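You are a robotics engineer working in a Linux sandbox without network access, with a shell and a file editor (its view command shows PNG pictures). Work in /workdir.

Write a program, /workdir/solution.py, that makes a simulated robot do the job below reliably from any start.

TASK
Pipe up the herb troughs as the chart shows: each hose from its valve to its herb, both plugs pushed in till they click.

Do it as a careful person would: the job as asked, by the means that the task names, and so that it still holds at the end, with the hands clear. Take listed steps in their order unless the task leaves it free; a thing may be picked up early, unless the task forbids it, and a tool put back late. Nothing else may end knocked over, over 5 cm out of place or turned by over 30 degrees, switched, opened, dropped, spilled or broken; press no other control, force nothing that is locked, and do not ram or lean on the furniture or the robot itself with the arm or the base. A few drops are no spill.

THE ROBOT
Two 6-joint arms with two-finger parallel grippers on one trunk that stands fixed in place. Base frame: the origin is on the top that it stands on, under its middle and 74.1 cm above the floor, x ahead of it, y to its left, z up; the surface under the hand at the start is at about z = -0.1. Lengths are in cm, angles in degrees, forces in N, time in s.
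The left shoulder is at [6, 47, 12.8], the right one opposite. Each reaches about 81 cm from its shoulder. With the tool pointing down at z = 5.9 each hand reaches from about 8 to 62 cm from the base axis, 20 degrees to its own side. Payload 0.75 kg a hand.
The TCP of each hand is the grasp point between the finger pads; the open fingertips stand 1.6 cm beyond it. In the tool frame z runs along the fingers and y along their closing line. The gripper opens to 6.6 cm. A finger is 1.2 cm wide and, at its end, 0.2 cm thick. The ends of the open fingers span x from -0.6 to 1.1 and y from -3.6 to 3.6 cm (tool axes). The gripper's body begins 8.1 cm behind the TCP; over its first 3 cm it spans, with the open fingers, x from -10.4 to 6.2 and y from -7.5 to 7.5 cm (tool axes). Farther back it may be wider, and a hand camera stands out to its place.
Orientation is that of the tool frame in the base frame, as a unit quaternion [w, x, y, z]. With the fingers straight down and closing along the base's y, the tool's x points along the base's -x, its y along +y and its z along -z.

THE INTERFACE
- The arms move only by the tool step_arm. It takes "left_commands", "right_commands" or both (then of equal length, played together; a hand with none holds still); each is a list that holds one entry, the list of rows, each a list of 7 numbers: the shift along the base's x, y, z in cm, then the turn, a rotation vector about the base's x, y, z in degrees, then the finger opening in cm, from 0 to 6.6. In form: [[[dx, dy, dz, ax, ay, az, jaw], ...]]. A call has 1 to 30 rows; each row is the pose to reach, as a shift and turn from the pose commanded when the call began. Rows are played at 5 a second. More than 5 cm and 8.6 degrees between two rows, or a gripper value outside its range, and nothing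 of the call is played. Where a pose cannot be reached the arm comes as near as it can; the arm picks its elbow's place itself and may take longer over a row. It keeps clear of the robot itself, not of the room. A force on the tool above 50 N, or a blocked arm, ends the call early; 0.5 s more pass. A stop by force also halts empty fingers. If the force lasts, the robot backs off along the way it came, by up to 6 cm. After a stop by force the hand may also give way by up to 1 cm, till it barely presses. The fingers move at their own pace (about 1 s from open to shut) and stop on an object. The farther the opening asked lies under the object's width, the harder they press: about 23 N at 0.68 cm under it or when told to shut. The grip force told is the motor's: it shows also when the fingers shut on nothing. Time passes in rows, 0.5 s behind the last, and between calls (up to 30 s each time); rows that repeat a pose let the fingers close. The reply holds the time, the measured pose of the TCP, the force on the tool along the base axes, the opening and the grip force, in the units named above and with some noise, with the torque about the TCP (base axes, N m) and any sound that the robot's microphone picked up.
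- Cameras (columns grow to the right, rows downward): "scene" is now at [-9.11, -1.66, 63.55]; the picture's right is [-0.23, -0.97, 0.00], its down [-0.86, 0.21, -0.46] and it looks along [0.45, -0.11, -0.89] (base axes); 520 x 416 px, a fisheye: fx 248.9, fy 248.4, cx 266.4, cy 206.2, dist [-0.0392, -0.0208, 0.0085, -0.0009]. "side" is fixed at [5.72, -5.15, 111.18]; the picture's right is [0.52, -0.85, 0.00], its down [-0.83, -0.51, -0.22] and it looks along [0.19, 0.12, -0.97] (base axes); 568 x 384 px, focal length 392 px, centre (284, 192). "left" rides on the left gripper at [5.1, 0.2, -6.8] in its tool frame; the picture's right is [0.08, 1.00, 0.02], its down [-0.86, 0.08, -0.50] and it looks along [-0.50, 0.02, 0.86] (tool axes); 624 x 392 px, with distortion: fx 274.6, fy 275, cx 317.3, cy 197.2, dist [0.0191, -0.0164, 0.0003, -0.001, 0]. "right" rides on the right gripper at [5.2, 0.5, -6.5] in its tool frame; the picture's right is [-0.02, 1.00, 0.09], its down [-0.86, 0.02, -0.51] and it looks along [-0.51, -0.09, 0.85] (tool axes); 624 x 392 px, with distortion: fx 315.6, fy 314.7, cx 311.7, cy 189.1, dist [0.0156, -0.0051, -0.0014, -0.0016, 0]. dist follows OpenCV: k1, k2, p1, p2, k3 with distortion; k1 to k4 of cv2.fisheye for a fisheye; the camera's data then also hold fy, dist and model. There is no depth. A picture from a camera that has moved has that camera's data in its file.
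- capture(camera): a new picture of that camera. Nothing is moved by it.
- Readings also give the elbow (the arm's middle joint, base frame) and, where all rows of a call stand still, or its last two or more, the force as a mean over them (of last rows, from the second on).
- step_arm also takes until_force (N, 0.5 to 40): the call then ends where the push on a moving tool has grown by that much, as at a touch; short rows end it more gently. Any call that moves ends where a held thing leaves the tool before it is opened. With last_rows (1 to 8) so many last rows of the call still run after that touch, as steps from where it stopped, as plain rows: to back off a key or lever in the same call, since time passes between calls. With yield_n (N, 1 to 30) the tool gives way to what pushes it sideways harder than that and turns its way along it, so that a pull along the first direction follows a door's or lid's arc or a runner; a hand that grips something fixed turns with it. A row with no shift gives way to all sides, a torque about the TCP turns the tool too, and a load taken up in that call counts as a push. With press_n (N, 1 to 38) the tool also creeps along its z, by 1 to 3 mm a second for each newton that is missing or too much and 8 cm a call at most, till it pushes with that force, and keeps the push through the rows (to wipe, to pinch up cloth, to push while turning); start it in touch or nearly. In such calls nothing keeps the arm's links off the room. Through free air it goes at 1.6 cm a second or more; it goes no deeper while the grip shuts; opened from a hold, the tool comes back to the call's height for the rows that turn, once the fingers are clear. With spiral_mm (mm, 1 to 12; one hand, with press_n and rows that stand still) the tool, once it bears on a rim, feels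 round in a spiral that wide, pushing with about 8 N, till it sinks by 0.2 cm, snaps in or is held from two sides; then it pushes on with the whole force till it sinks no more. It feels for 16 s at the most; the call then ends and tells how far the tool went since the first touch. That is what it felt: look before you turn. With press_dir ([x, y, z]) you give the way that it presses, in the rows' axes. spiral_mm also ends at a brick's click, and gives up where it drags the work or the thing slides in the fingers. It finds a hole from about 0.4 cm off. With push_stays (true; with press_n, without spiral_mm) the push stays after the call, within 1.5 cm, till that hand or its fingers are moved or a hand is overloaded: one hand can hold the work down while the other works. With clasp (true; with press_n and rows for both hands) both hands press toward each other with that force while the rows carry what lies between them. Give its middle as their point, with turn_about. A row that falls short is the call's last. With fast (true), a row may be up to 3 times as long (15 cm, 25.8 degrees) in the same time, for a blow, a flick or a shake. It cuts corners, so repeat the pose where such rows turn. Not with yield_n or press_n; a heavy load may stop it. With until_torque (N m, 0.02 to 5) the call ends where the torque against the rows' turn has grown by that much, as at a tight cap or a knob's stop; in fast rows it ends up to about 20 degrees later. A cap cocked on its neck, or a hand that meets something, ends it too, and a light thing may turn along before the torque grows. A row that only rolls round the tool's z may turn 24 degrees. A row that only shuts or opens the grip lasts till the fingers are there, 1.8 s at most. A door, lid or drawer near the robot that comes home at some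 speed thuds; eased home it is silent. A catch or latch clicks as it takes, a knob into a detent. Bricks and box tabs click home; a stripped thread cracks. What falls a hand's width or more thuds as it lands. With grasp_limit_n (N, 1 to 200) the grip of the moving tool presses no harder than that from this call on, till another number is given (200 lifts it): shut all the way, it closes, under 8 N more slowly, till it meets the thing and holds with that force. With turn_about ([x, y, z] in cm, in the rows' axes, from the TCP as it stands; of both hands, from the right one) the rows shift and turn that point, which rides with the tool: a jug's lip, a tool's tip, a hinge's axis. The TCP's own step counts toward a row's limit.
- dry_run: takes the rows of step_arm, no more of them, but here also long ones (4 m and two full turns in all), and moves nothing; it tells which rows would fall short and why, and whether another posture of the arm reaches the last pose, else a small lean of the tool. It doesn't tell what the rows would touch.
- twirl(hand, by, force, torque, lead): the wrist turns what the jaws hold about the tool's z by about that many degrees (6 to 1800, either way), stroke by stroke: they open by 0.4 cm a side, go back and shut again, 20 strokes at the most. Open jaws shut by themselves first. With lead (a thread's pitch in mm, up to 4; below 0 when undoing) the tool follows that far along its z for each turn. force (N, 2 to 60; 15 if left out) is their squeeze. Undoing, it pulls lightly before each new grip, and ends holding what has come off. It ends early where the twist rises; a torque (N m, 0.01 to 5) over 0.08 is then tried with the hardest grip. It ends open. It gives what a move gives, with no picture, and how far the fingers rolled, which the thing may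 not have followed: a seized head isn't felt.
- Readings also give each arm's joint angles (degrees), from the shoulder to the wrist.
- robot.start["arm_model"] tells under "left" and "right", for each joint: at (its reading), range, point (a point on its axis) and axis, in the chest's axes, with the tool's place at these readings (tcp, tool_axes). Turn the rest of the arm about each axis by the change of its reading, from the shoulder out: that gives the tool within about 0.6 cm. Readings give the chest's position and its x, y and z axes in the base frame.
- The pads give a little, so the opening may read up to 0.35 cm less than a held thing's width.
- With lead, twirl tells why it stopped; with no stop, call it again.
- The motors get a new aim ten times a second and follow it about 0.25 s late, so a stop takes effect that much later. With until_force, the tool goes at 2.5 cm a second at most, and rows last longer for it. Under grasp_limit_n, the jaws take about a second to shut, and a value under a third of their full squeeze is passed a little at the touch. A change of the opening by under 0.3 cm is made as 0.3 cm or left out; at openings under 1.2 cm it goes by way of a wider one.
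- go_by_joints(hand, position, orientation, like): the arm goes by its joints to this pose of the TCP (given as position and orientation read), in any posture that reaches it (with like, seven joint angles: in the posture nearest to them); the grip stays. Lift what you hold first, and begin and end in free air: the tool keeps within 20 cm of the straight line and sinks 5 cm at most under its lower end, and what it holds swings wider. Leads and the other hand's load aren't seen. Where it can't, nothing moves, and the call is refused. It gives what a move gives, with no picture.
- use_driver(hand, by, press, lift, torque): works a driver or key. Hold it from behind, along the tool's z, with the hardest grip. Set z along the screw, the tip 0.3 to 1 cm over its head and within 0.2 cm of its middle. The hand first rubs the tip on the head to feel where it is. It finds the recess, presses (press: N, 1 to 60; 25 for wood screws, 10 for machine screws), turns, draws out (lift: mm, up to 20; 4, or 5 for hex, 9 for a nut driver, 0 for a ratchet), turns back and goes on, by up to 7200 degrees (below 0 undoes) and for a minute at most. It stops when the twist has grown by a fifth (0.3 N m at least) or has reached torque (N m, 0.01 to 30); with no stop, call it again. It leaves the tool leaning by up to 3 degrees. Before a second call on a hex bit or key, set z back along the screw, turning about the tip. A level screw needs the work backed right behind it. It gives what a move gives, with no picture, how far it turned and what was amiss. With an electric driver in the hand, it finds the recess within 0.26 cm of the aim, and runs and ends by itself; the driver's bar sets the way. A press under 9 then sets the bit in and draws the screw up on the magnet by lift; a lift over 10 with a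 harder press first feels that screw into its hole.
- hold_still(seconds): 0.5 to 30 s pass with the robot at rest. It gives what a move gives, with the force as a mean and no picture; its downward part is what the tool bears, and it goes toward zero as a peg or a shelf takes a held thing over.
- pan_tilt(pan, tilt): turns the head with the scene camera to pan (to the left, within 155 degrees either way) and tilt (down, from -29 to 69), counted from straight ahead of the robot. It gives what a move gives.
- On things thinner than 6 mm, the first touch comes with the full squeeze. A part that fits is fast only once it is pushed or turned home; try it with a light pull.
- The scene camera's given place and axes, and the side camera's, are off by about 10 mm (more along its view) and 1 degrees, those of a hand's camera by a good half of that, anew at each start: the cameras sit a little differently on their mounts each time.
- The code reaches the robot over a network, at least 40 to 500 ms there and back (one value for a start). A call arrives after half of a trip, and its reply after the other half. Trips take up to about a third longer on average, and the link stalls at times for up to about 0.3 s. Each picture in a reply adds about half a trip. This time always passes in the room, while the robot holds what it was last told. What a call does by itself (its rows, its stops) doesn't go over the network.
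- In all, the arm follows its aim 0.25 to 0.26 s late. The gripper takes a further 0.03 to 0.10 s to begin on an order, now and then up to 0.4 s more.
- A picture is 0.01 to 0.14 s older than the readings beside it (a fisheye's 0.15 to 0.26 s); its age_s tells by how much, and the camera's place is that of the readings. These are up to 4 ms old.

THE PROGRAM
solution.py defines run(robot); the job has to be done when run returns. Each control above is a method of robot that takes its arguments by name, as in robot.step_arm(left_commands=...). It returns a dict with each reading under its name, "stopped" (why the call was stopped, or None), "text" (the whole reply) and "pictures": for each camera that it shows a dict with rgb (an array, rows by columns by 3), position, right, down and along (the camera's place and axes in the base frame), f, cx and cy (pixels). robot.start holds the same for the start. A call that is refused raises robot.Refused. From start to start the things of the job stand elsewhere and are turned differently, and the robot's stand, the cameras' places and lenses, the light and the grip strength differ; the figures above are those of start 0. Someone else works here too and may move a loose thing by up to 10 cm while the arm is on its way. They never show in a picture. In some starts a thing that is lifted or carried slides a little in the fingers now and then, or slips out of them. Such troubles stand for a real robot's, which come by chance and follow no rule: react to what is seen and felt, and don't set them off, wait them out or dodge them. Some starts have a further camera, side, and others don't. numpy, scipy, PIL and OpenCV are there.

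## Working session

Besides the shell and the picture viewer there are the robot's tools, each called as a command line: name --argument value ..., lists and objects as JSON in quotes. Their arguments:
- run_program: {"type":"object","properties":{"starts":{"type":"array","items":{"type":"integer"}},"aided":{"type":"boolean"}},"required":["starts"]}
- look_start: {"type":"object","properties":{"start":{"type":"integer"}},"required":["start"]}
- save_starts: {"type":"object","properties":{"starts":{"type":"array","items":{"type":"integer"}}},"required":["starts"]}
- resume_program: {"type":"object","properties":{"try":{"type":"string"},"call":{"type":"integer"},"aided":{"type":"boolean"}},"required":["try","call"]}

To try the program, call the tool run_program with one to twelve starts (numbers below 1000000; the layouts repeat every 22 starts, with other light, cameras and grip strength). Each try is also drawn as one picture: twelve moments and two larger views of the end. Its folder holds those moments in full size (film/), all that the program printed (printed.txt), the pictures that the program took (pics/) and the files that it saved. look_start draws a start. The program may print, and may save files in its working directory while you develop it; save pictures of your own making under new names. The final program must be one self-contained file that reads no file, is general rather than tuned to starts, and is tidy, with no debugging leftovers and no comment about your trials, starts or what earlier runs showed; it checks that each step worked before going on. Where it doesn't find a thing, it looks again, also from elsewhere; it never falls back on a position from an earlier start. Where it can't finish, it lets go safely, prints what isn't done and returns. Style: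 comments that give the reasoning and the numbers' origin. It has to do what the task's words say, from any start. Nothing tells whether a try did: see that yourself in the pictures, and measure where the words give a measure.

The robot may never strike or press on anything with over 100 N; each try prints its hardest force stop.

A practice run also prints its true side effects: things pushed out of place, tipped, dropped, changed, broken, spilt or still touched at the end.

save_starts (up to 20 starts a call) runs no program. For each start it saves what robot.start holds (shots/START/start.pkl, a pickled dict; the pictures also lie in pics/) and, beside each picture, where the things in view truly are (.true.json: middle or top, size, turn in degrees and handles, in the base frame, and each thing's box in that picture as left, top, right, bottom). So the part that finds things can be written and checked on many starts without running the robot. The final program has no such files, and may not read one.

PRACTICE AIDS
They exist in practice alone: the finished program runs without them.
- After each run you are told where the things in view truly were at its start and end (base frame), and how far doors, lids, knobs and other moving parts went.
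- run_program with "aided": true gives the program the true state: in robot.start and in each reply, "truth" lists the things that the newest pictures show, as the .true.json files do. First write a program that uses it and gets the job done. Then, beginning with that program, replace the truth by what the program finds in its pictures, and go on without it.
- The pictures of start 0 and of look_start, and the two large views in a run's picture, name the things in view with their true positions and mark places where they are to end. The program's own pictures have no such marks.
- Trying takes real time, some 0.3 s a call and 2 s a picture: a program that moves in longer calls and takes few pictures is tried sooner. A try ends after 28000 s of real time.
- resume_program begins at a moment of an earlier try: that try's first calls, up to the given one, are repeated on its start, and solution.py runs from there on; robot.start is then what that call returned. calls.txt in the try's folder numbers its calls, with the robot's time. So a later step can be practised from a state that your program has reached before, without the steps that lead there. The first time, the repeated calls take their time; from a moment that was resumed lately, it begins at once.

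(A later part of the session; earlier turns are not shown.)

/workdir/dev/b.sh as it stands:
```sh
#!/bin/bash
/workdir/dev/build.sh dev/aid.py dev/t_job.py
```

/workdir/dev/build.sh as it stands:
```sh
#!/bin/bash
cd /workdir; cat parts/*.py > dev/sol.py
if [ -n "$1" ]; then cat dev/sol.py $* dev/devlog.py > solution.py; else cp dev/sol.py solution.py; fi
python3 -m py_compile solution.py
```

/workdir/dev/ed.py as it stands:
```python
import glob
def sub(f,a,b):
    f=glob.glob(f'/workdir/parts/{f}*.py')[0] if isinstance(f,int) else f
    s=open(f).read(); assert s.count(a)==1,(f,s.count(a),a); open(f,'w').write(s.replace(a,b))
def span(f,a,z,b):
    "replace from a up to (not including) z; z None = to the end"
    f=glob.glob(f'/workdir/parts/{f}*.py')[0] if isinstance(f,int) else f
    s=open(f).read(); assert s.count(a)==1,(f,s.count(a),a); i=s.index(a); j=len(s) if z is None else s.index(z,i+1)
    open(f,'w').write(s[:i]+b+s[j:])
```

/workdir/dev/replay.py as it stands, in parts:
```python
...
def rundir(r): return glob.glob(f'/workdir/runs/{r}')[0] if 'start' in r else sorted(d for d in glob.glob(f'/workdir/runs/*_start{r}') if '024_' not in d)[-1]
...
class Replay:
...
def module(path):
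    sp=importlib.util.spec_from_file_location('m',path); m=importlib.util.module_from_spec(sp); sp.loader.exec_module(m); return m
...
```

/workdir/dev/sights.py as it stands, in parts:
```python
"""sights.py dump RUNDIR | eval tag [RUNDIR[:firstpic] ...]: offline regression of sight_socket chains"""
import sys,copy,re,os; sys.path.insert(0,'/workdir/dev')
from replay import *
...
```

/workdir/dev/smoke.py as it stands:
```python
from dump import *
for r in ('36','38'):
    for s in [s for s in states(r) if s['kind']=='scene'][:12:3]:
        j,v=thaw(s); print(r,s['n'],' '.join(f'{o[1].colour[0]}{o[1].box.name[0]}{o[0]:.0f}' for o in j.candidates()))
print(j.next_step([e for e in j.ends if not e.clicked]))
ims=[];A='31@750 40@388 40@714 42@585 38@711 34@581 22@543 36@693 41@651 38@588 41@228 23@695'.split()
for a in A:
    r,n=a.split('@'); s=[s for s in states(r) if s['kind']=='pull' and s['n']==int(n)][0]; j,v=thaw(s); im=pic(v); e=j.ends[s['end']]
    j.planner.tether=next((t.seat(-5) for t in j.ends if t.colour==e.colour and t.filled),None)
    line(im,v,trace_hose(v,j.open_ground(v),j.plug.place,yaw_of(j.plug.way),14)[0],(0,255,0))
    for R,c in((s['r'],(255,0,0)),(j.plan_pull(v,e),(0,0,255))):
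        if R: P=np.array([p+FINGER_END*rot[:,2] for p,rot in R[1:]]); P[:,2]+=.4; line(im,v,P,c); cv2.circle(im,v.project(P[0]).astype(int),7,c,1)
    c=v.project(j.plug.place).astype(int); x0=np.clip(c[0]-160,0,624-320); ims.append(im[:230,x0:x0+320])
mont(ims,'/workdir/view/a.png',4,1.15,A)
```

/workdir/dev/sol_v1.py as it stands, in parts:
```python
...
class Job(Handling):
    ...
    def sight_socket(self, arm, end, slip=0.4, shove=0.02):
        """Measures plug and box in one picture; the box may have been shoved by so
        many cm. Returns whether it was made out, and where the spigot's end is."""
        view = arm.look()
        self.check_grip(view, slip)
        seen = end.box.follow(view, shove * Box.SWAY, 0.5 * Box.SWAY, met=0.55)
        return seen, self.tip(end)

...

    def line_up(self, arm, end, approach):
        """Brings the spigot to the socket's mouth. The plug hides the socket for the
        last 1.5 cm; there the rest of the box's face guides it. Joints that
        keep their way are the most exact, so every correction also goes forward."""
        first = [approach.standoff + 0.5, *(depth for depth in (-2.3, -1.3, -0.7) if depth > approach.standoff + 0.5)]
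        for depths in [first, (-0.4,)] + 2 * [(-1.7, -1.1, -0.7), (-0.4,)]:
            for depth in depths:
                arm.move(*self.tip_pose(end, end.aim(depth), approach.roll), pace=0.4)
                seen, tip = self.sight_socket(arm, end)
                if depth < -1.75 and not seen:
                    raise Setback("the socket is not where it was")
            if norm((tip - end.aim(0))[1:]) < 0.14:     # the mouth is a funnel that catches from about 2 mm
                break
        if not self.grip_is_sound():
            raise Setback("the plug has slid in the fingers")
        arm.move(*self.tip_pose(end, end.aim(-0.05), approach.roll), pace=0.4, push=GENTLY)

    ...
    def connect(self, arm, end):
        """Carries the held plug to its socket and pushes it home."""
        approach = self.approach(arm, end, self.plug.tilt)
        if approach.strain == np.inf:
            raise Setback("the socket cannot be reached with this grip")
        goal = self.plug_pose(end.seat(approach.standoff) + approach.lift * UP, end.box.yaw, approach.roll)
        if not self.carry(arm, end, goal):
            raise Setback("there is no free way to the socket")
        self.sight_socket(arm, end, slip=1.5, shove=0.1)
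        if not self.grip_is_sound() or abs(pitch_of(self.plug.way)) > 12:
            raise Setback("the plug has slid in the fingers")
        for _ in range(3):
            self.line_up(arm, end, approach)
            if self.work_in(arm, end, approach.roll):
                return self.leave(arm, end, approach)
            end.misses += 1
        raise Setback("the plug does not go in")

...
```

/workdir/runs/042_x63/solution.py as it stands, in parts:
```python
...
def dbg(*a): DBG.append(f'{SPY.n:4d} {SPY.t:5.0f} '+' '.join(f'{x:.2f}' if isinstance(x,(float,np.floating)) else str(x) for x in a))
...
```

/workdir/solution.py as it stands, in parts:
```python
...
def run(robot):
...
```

View /workdir/view/a.png

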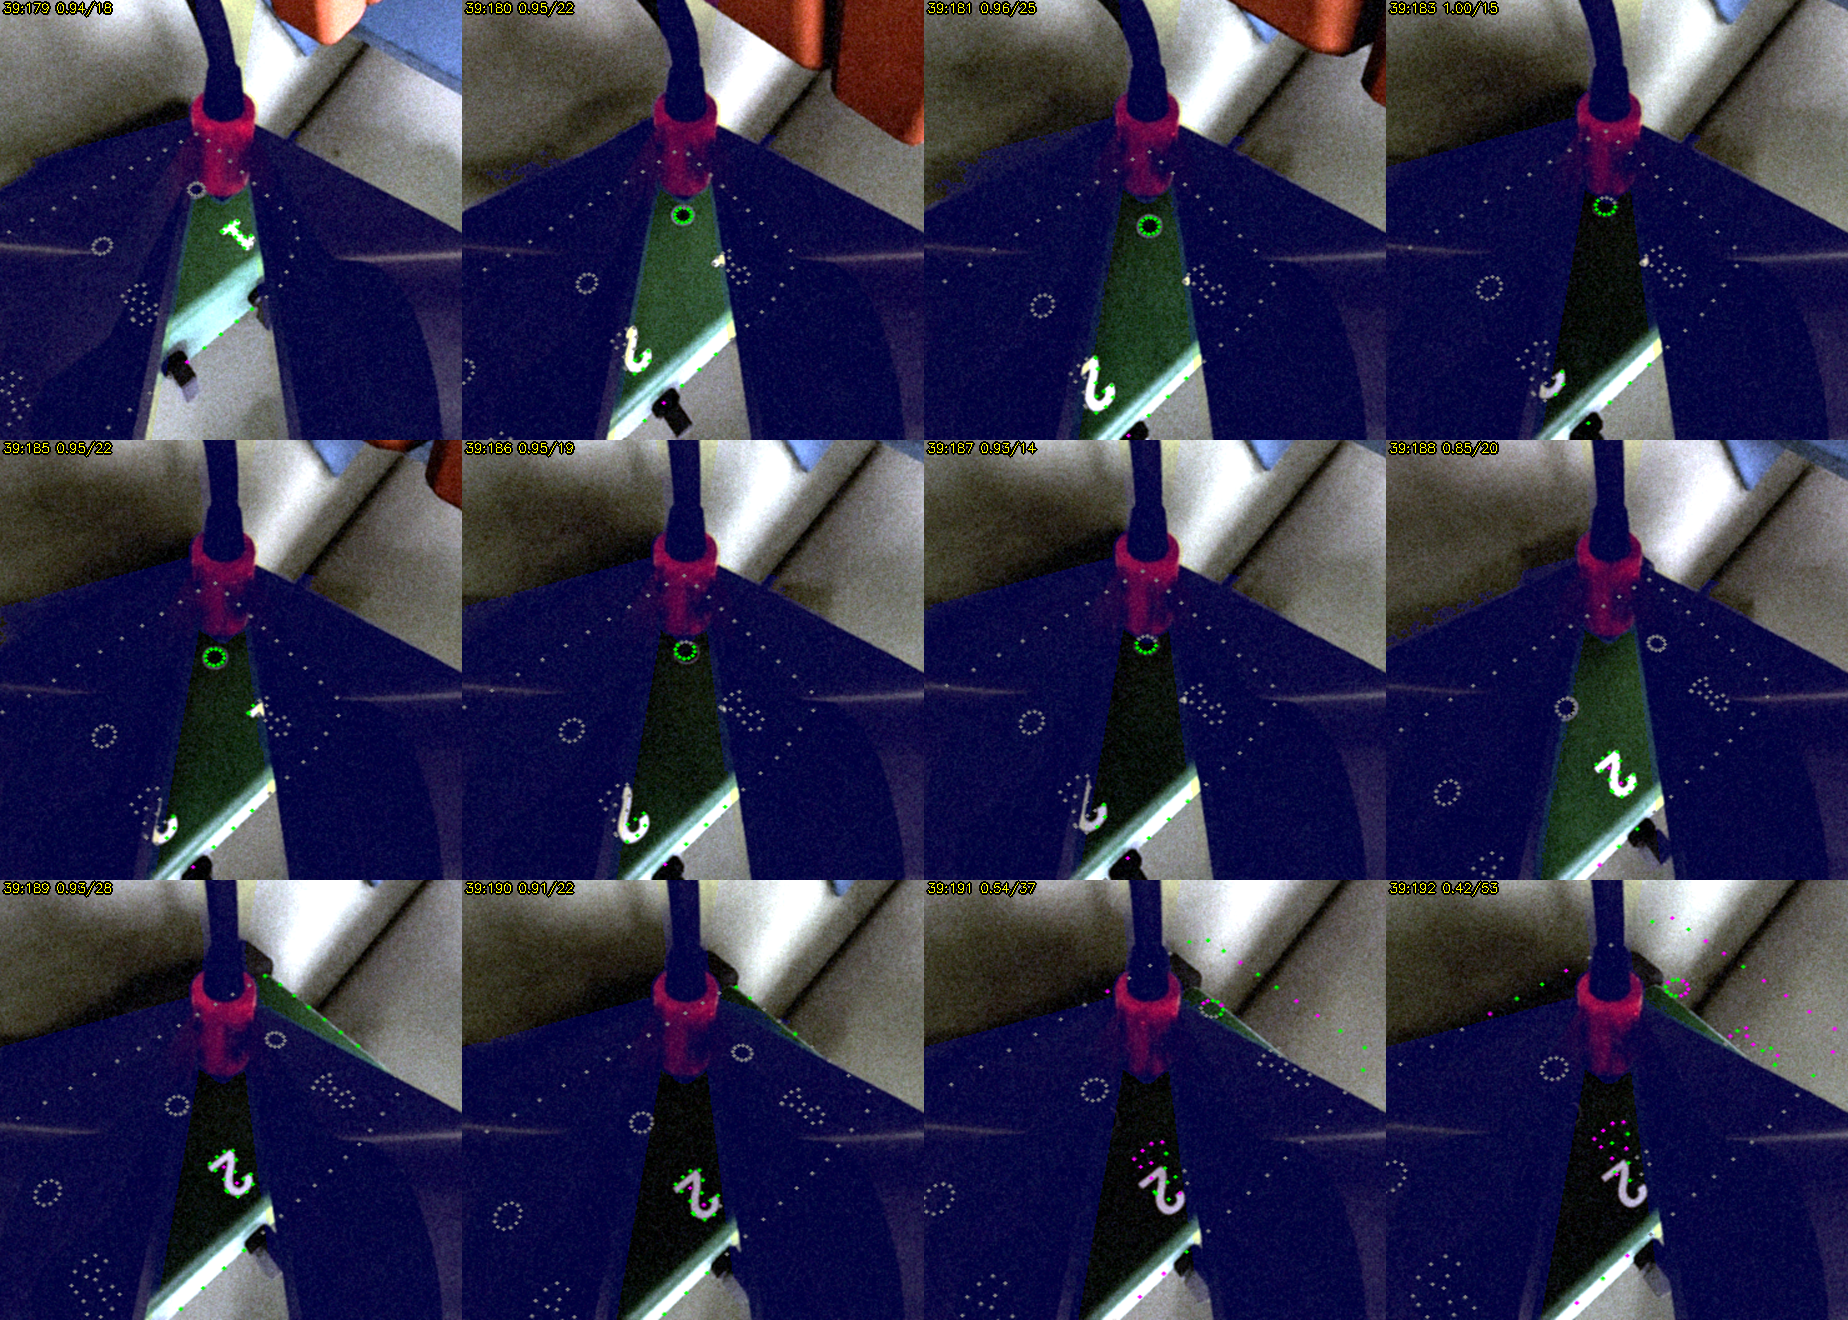

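```bash
cd /workdir; python3 - <<'E'
import sys; sys.path.insert(0,'/workdir/dev')
from ed import *
sub(60,'''    def line_up(self, arm, end, approach):''','''    def line_up(self, arm, end, approach, seen):''')
sub(60,'''                seen, tip = self.sight_socket(arm, end)
                if depth < -1.75 and not seen:''','''                seen_before, (seen, tip) = seen, self.sight_socket(arm, end)
                if depth < -1.2 and not (seen or seen_before):''')
sub(60,'''        self.sight_socket(arm, end, slip=1.5, shove=0.1)
''','''        seen, _ = self.sight_socket(arm, end, slip=1.5, shove=0.1)
''')
sub(60,'''self.line_up(arm, end, approach)''','''self.line_up(arm, end, approach, seen)''')
E
grep -n "line_up" dev/t_job.py dev/smoke.py; dev/build.sh; cd dev
(SOL=/workdir/dev/sol_v1.py OMP_NUM_THREADS=1 python3 sights.py eval v1 040_start51 040_start57 >/tmp/e1.txt 2>&1 &) ; SOL=/workdir/dev/sol_v1.py OMP_NUM_THREADS=1 timeout 560 python3 sights.py eval v1 040_start52 040_start61 >/tmp/e2.txt 2>&1; sleep 30; cat /tmp/e1.txt /tmp/e2.txt; python3 sights.py show v1
```

```text
v1 103 chains; near-mouth err mean [0.   0.01 0.02] mad [0.08 0.06 0.06] unseen 7
   040_39 179 rv [2.4  0.45 0.15] unseen 4
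   040_61 156 rv [0.26 0.17 0.17] unseen 3
```

```bash
cd /workdir/dev; cat smoke.py; timeout 560 python3 smoke.py 2>&1 | tail -20
```

```text
from dump import *
for r in ('36','38'):
    for s in [s for s in states(r) if s['kind']=='scene'][:12:3]:
        j,v=thaw(s); print(r,s['n'],' '.join(f'{o[1].colour[0]}{o[1].box.name[0]}{o[0]:.0f}' for o in j.candidates()))
print(j.next_step([e for e in j.ends if not e.clicked]))
ims=[];A='31@750 40@388 40@714 42@585 38@711 34@581 22@543 36@693 41@651 38@588 41@228 23@695'.split()
for a in A:
    r,n=a.split('@'); s=[s for s in states(r) if s['kind']=='pull' and s['n']==int(n)][0]; j,v=thaw(s); im=pic(v); e=j.ends[s['end']]
    j.planner.tether=next((t.seat(-5) for t in j.ends if t.colour==e.colour and t.filled),None)
    line(im,v,trace_hose(v,j.open_ground(v),j.plug.place,yaw_of(j.plug.way),14)[0],(0,255,0))
    for R,c in((s['r'],(255,0,0)),(j.plan_pull(v,e),(0,0,255))):
        if R: P=np.array([p+FINGER_END*rot[:,2] for p,rot in R[1:]]); P[:,2]+=.4; line(im,v,P,c); cv2.circle(im,v.project(P[0]).astype(int),7,c,1)
    c=v.project(j.plug.place).astype(int); x0=np.clip(c[0]-160,0,624-320); ims.append(im[:230,x0:x0+320])
mont(ims,'/workdir/view/a.png',4,1.15,A)
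36 50 bv86 bs96 rv100 wv102 rs103 wl106 yv116 yl117 ov128 ol133
36 190 bv83 bs95 yl97 rv104 rs107 ol107 yv110 ov118
36 333 yl81 bv86 yv92 bs98 rv98 rs101
36 430 yl60 bv76 bs85 rv90 rs93
38 50 ov99 ol100 yv103 yl105 bs107 bv111 rv119 rs121 wl135 wv144
38 223 bv52 ov85 ol89 rs89 rv90 wl113 wv127
38 339 rs61 ov86 ol88 wl113 wv126
38 507 ov51 wl74
(<sol.End object at 0x7f24467fc150>, array([ 31.94, -27.28,   0.36]), <sol.Arm object at 0x7f24482fb110>)
```

```bash
cd /workdir; cat dev/t_job.py; cat dev/replay.py | head -50; python3 -m pyflakes dev/sol.py
```

```text
# ---- dev hooks
OV=None
def hook(cls,name,before=None,after=None):
    f=getattr(cls,name)
    def g(*a,**k):
        if before: before(*a,**k)
        r=f(*a,**k)
        if after:
            try: after(r,*a,**k)
            except Exception as e: dbg('hookerr',name,repr(e))
        return r
    setattr(cls,name,g)
def perr(P):
    if not t_plugs(P.colour): return ''
    at,ax=P.frame(); tp,td=t_near(P.colour,at); ax=square_up(ax)
    return f'err {(at-tp)@ax} yaw {wrap(yaw_of(ax[:,0])-yaw_of(td)):.0f} pitch {pitch_of(ax[:,0]):.0f}/{pitch_of(td):.0f}'
def berr(b):
    t_boxes(); k=b.name[0]
    if k not in TB: return ''
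    return f'err {np.r_[b.frame()[0]-TB[k]["c"],b.yaw-TB[k]["yaw"]]} size {b.belief.size:.3f}/{TB[k]["s"]:.3f}'
def a_accept(r,fit,*a,**k):
    th=fit.thing; name=getattr(th,'name',type(th).__name__)
    extra=perr(th) if isinstance(th,Plug) else berr(th) if isinstance(th,Box) else ''
    if isinstance(th,Plug) and th.arm: extra=f'held {th.belief.x[th.pose]} '+extra
    dbg('      fit',f'p{SPY.pic}',name,'ok' if r else 'NO',f'{fit.met:.2f}/{fit.seen:.0f} z{norm(fit.z):.1f}',extra)
    if OV: OV(fit)
hook(Fit,'accept',after=a_accept)
hook(Job,'grip',before=lambda j,arm,t,*a,**k:dbg('PICK',arm.name,j.plug.colour,j.belief.x[j.plug.pose],*a,t),after=lambda r,j,arm,*a,**k:dbg('  gripped',arm.opening,j.belief.x[j.plug.pose]))
hook(Job,'connect',before=lambda j,arm,e:dbg(' CONNECT',e,e.y,np.array(j.approach(arm,e,j.plug.tilt))))
hook(Job,'reseat',before=lambda j,e:dbg(' CONNECT',e,e.y,'CHECK reseat'))
hook(Job,'draw_box',before=lambda j,a,e,r:dbg('CHECK draw_box',e,e.box.way_back),after=lambda r,j,a,e,ro:dbg('CHECK drawn',e.box.way_back,berr(e.box)))
hook(Job,'make_room',after=lambda r,j,es:dbg('CHECK room',es[0],es[0].box.aside))
hook(Arm,'tow',after=lambda r,a,poses,**k:r or dbg(' TUG',a.pose()[0],'short',float(norm(a.pose()[0]-poses[-1][0]))))
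hook(Job,'work_in',before=lambda j,arm,e,ro:dbg('  work_in roll',ro),after=lambda r,j,arm,e,ro:dbg('  work_in ->',r if e.clicked or not r else 'Stuck'))
hook(Job,'twist',before=lambda j,arm,pose,angles,push,down=0:dbg('    twist',int(angles),f'd{down:.1f}',float(push)))
hook(Job,'lay_down',before=lambda *a,**k:dbg(' LAY DOWN'))
hook(Job,'way_in',after=lambda r,j,v:dbg(' WAY',j.plug.colour,f'p{SPY.pic}',np.array(r)))
hook(Job,'plan_pull',after=lambda r,j,v,e:dbg(' PULL',f'p{SPY.pic}',e,r and (r[0].name,r[1][0],r[2][0])))
hook(Arm,'set_jaw',after=lambda r,a,jaw:jaw==0 and dbg('   shut',a.opening))
hook(Job,'search',before=lambda j,e:dbg('CHECK search',e))
hook(Job,'fetch',before=lambda j,e,p,a:dbg('FETCH',e,p))
hook(Job,'measure_depth',after=lambda r,j,e:dbg('DEPTH' if r is not None and r>.7 else 'CHECK depth',e,r))
hook(Job,'survey',before=lambda j,arm,b:dbg('SURVEY',arm.name,b.name))
hook(Job,'prepare',after=lambda r,j:dbg('ENDS' if [e.y for e in j.ends]==[7.62,3.81,0,-3.81,-7.62,-4.28,7.59,4.28,0,-7.59] else 'CHECK ENDS',[(e.colour[0],e.box.name[0],e.y) for e in j.ends]))
hook(Job,'candidates',after=lambda r,j:dbg('CANDS',f'p{SPY.pic}',' '.join(f'{o[1].colour[0]}{o[1].box.name[0]}({o[2][0]:.0f},{o[2][1]:.0f},{o[3]:.0f})' for o in r)))
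def a_sight(r,j,arm,end,*a,**k):
    s=''; t_boxes(); key=end.box.name[0]
    if key in TB and t_plugs(j.plug.colour):
        tp,td=t_near(j.plug.colour,j.plug.frame()[0]); so,yaw=t_socket(key,end.y)
        fresh=any(t['name'][0]==key and t['name'] in NOM for t in SPY.truth)
        s=f'true {(tp+td*TIP*TB[key]["s"]-so)@turn([0,0,yaw])} yaw {wrap(yaw_of(td)-yaw):.0f} pitch {pitch_of(td):.0f}'+('' if fresh else ' (stale)')
    dbg('    sight',r[1],'' if r[0] else 'unseen',s)
hook(Job,'sight_socket',after=a_sight)
def a_move(r,arm,p,rot,*a,**k):
    at,ax=arm.pose(); q=arm.chain.solve(p,rot,arm.q)
    if norm(at-p)>MOVE_TOL and k.get('push') is None: dbg('     moveerr',arm.name[0],at-p,'dq',arm.q-q,'q',arm.q.round(0))
MOVE_TOL=float(__import__('os').environ.get('MOVE_TOL',0.6))
hook(Arm,'move',after=a_move)
def test(robot): return _run(robot)
"""replay.py RUN [new] pics... : replays a run (own solution.py, or the current with 'new'), draws fits of the pics into view/a.png"""
import sys,pickle,glob,importlib.util,cv2,numpy as np
sys.path.insert(0,'/workdir/dev')
from data8 import draw; from mont import mont
def rundir(r): return glob.glob(f'/workdir/runs/{r}')[0] if 'start' in r else sorted(d for d in glob.glob(f'/workdir/runs/*_start{r}') if '024_' not in d)[-1]
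class Done(BaseException): pass
class Replay:
    replay=1
    class Refused(Exception): pass
    def __init__(s,d,last=1e9):
        D=pickle.load(open(d+'/log.pkl','rb')); s.start=D['start']; s.log=D['log']; s.k=0; s.d=d; s.last=last
        s.files=sorted([f for f in glob.glob(d+'/pics/*.png') if '/000_' not in f],key=lambda f:int(f.split('/')[-1].split('_')[0]))
    def __getattr__(s,k):
        def f(**kw):
            if s.k>=len(s.log): raise Done()
            e=s.log[s.k]; s.k+=1
            if e['call']!=k: print('diverged at',s.k,k,e['call']); raise Done()
            if 'refused' in e: raise s.Refused(e['refused'])
            o=e['o']
            if k=='capture':
                if o['pic']>s.last: raise Done()
                for c,p in o['pictures'].items(): p['rgb']=cv2.imread(s.files[o['pic']-1])[...,::-1].copy()
            return o
        return f
def module(path):
    sp=importlib.util.spec_from_file_location('m',path); m=importlib.util.module_from_spec(sp); sp.loader.exec_module(m); return m
if __name__=='__main__':
    d=rundir(sys.argv[1]); new='new' in sys.argv; pics=[int(a) for a in sys.argv[2:] if a.isdigit()]
    m=module('/workdir/solution.py' if new else d+'/solution.py'); got={}
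    def ov(fit):
        if m.SPY.pic in pics: got.setdefault(m.SPY.pic,[]).append(fit)
    m.OV=ov
    try: m.run(Replay(d,max(pics) if pics else 1e9))
    except Done: pass
    open('/workdir/view/dbg.txt','w').write('\n'.join(m.DBG)+'\n')
    if got: mont([draw(f[0].view,f) for f in got.values()],'/workdir/view/a.png',min(2,len(got)) if len(got)<5 else 3,1.0,[str(k) for k in got])
python3.13: No module named pyflakes
```

```bash
cd /workdir; cat > dev/smoke2.py <<'E'
"""smoke2.py RUNDIR lastpic: lenient replay of the current hooks build, to catch exceptions"""
from replay import *
class Lenient(Replay):
    def __getattr__(s,k):
        f=Replay.__getattr__(s,k)
        def g(**kw):
            if k=='capture':
                while s.k<len(s.log) and not (s.log[s.k]['call']==k and kw['camera'] in s.log[s.k].get('o',{}).get('pictures',{})): s.k+=1
            elif s.k<len(s.log) and s.log[s.k]['call']!=k: return s.prev
            o=f(**kw)
            if k!='capture': s.prev=o
            return o
        return g
m=module('/workdir/solution.py')
try: m.run(Lenient(rundir(sys.argv[1]),int(sys.argv[2])))
except Done: pass
open('/workdir/view/dbg.txt','w').write('\n'.join(m.DBG)+'\n')
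E
dev/b.sh; cd dev; timeout 550 python3 smoke2.py 040_start53 70 2>&1 | tail; grep -v "fit\|moveerr" ../view/dbg.txt | tail -40 | cut -c1-170
```

```text
 107   216     twist -22 d0.5 2.00
 108   222    heard snap
 109   222     sight [0.72 0.01 0.01]  true [ 0.85 -0.03 -0.03] yaw 0 pitch 1
 109   222   work_in -> True
 115   232 CANDS p42 yv(41,-7,30) rs(50,41,-30) ov(35,-34,-30) ol(30,-40,-10) wv(36,-15,-50) rv(40,26,-60) wl(31,-21,-40) bv(31,11,-10) bs(32,20,-20)
 115   232 FETCH the yellow plug at the valve block [40.77 -6.79 -0.21]
 117   237  WAY yellow p43 [0. 0. 0. 0.]
 117   237 PICK right yellow [40.66 -7.08  0.7  23.96 -0.97] 0.00 35
 133   258    shut 1.22
 133   258   gripped 1.22 [  0.25   0.     1.07   0.   -34.94]
 136   262  CONNECT the yellow plug at the valve block 3.81 [ 0.36 10.   -4.    3.  ]
 140   266     sight [-3.89  0.2   3.21]  true [-3.89  0.18  3.17] yaw 0 pitch 1
 142   269     sight [-3.74  0.27  0.09]  true [-3.68  0.27  0.07] yaw 1 pitch 1
 144   271     sight [-2.55  0.15  0.09]  true [-2.46  0.16  0.07] yaw 0 pitch 1
 146   273     sight [-1.37 -0.11  0.02]  true [-1.29 -0.11 -0.03] yaw 0 pitch 1
 148   275     sight [-0.75 -0.03  0.04]  true [-0.66 -0.05 -0.03] yaw 0 pitch 1
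 149   277   work_in roll 10
 150   277     sight [-0.18 -0.02  0.03]  true [-0.03  0.01 -0.03] yaw 0 pitch 1
 150   277     twist 8 d0.0 2.00
 153   286     sight [ 0.08 -0.01  0.  ]  true [ 0.28  0.07 -0.06] yaw 1 pitch 3
 153   286     twist -8 d0.0 2.00
 156   295     sight [ 0.21 -0.03  0.03]  true [ 0.38  0.05 -0.11] yaw 1 pitch -1
 156   295     twist 22 d0.0 2.00
 159   304     sight [ 0.36 -0.03  0.02]  true [ 0.48  0.03 -0.01] yaw 1 pitch -1
 159   304     twist -22 d0.5 2.00
 162   312     sight [ 0.41 -0.04  0.02]  true [ 0.57  0.01 -0.03] yaw 1 pitch 1
 162   312     twist 22 d0.4 2.00
 165   321     sight [ 0.49 -0.03  0.03]  true [ 0.57  0.01 -0.03] yaw 1 pitch 1
 165   321     twist -22 d0.2 2.00
 168   330     sight [ 0.59 -0.03  0.03]  true [ 0.69  0.08 -0.03] yaw 1 pitch 1
 168   330     twist 22 d0.2 2.00
 171   339     sight [ 0.66 -0.02  0.03]  true [0.79 0.06 0.  ] yaw 1 pitch 2
 171   339     twist -22 d0.0 2.00
 172   346    heard snap
 174   347     sight [ 0.74 -0.03  0.03]  true [ 0.89 -0.   -0.03] yaw 0 pitch 1
 174   347   work_in -> True
 180   359 CANDS p65 rs(50,41,-30) ov(35,-34,-30) ol(30,-40,-10) wv(36,-15,-50) wl(31,-21,-40) rv(40,26,-60) bv(31,11,-10) bs(32,20,-20)
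 180   359 FETCH the red plug at the short trough [50.29 41.37 -0.21]
 182   363  WAY red p66 [0. 0. 0. 0.]
 182   363 PICK left red [ 50.51  41.65   0.72 -22.43   0.35] 0.00 28
```

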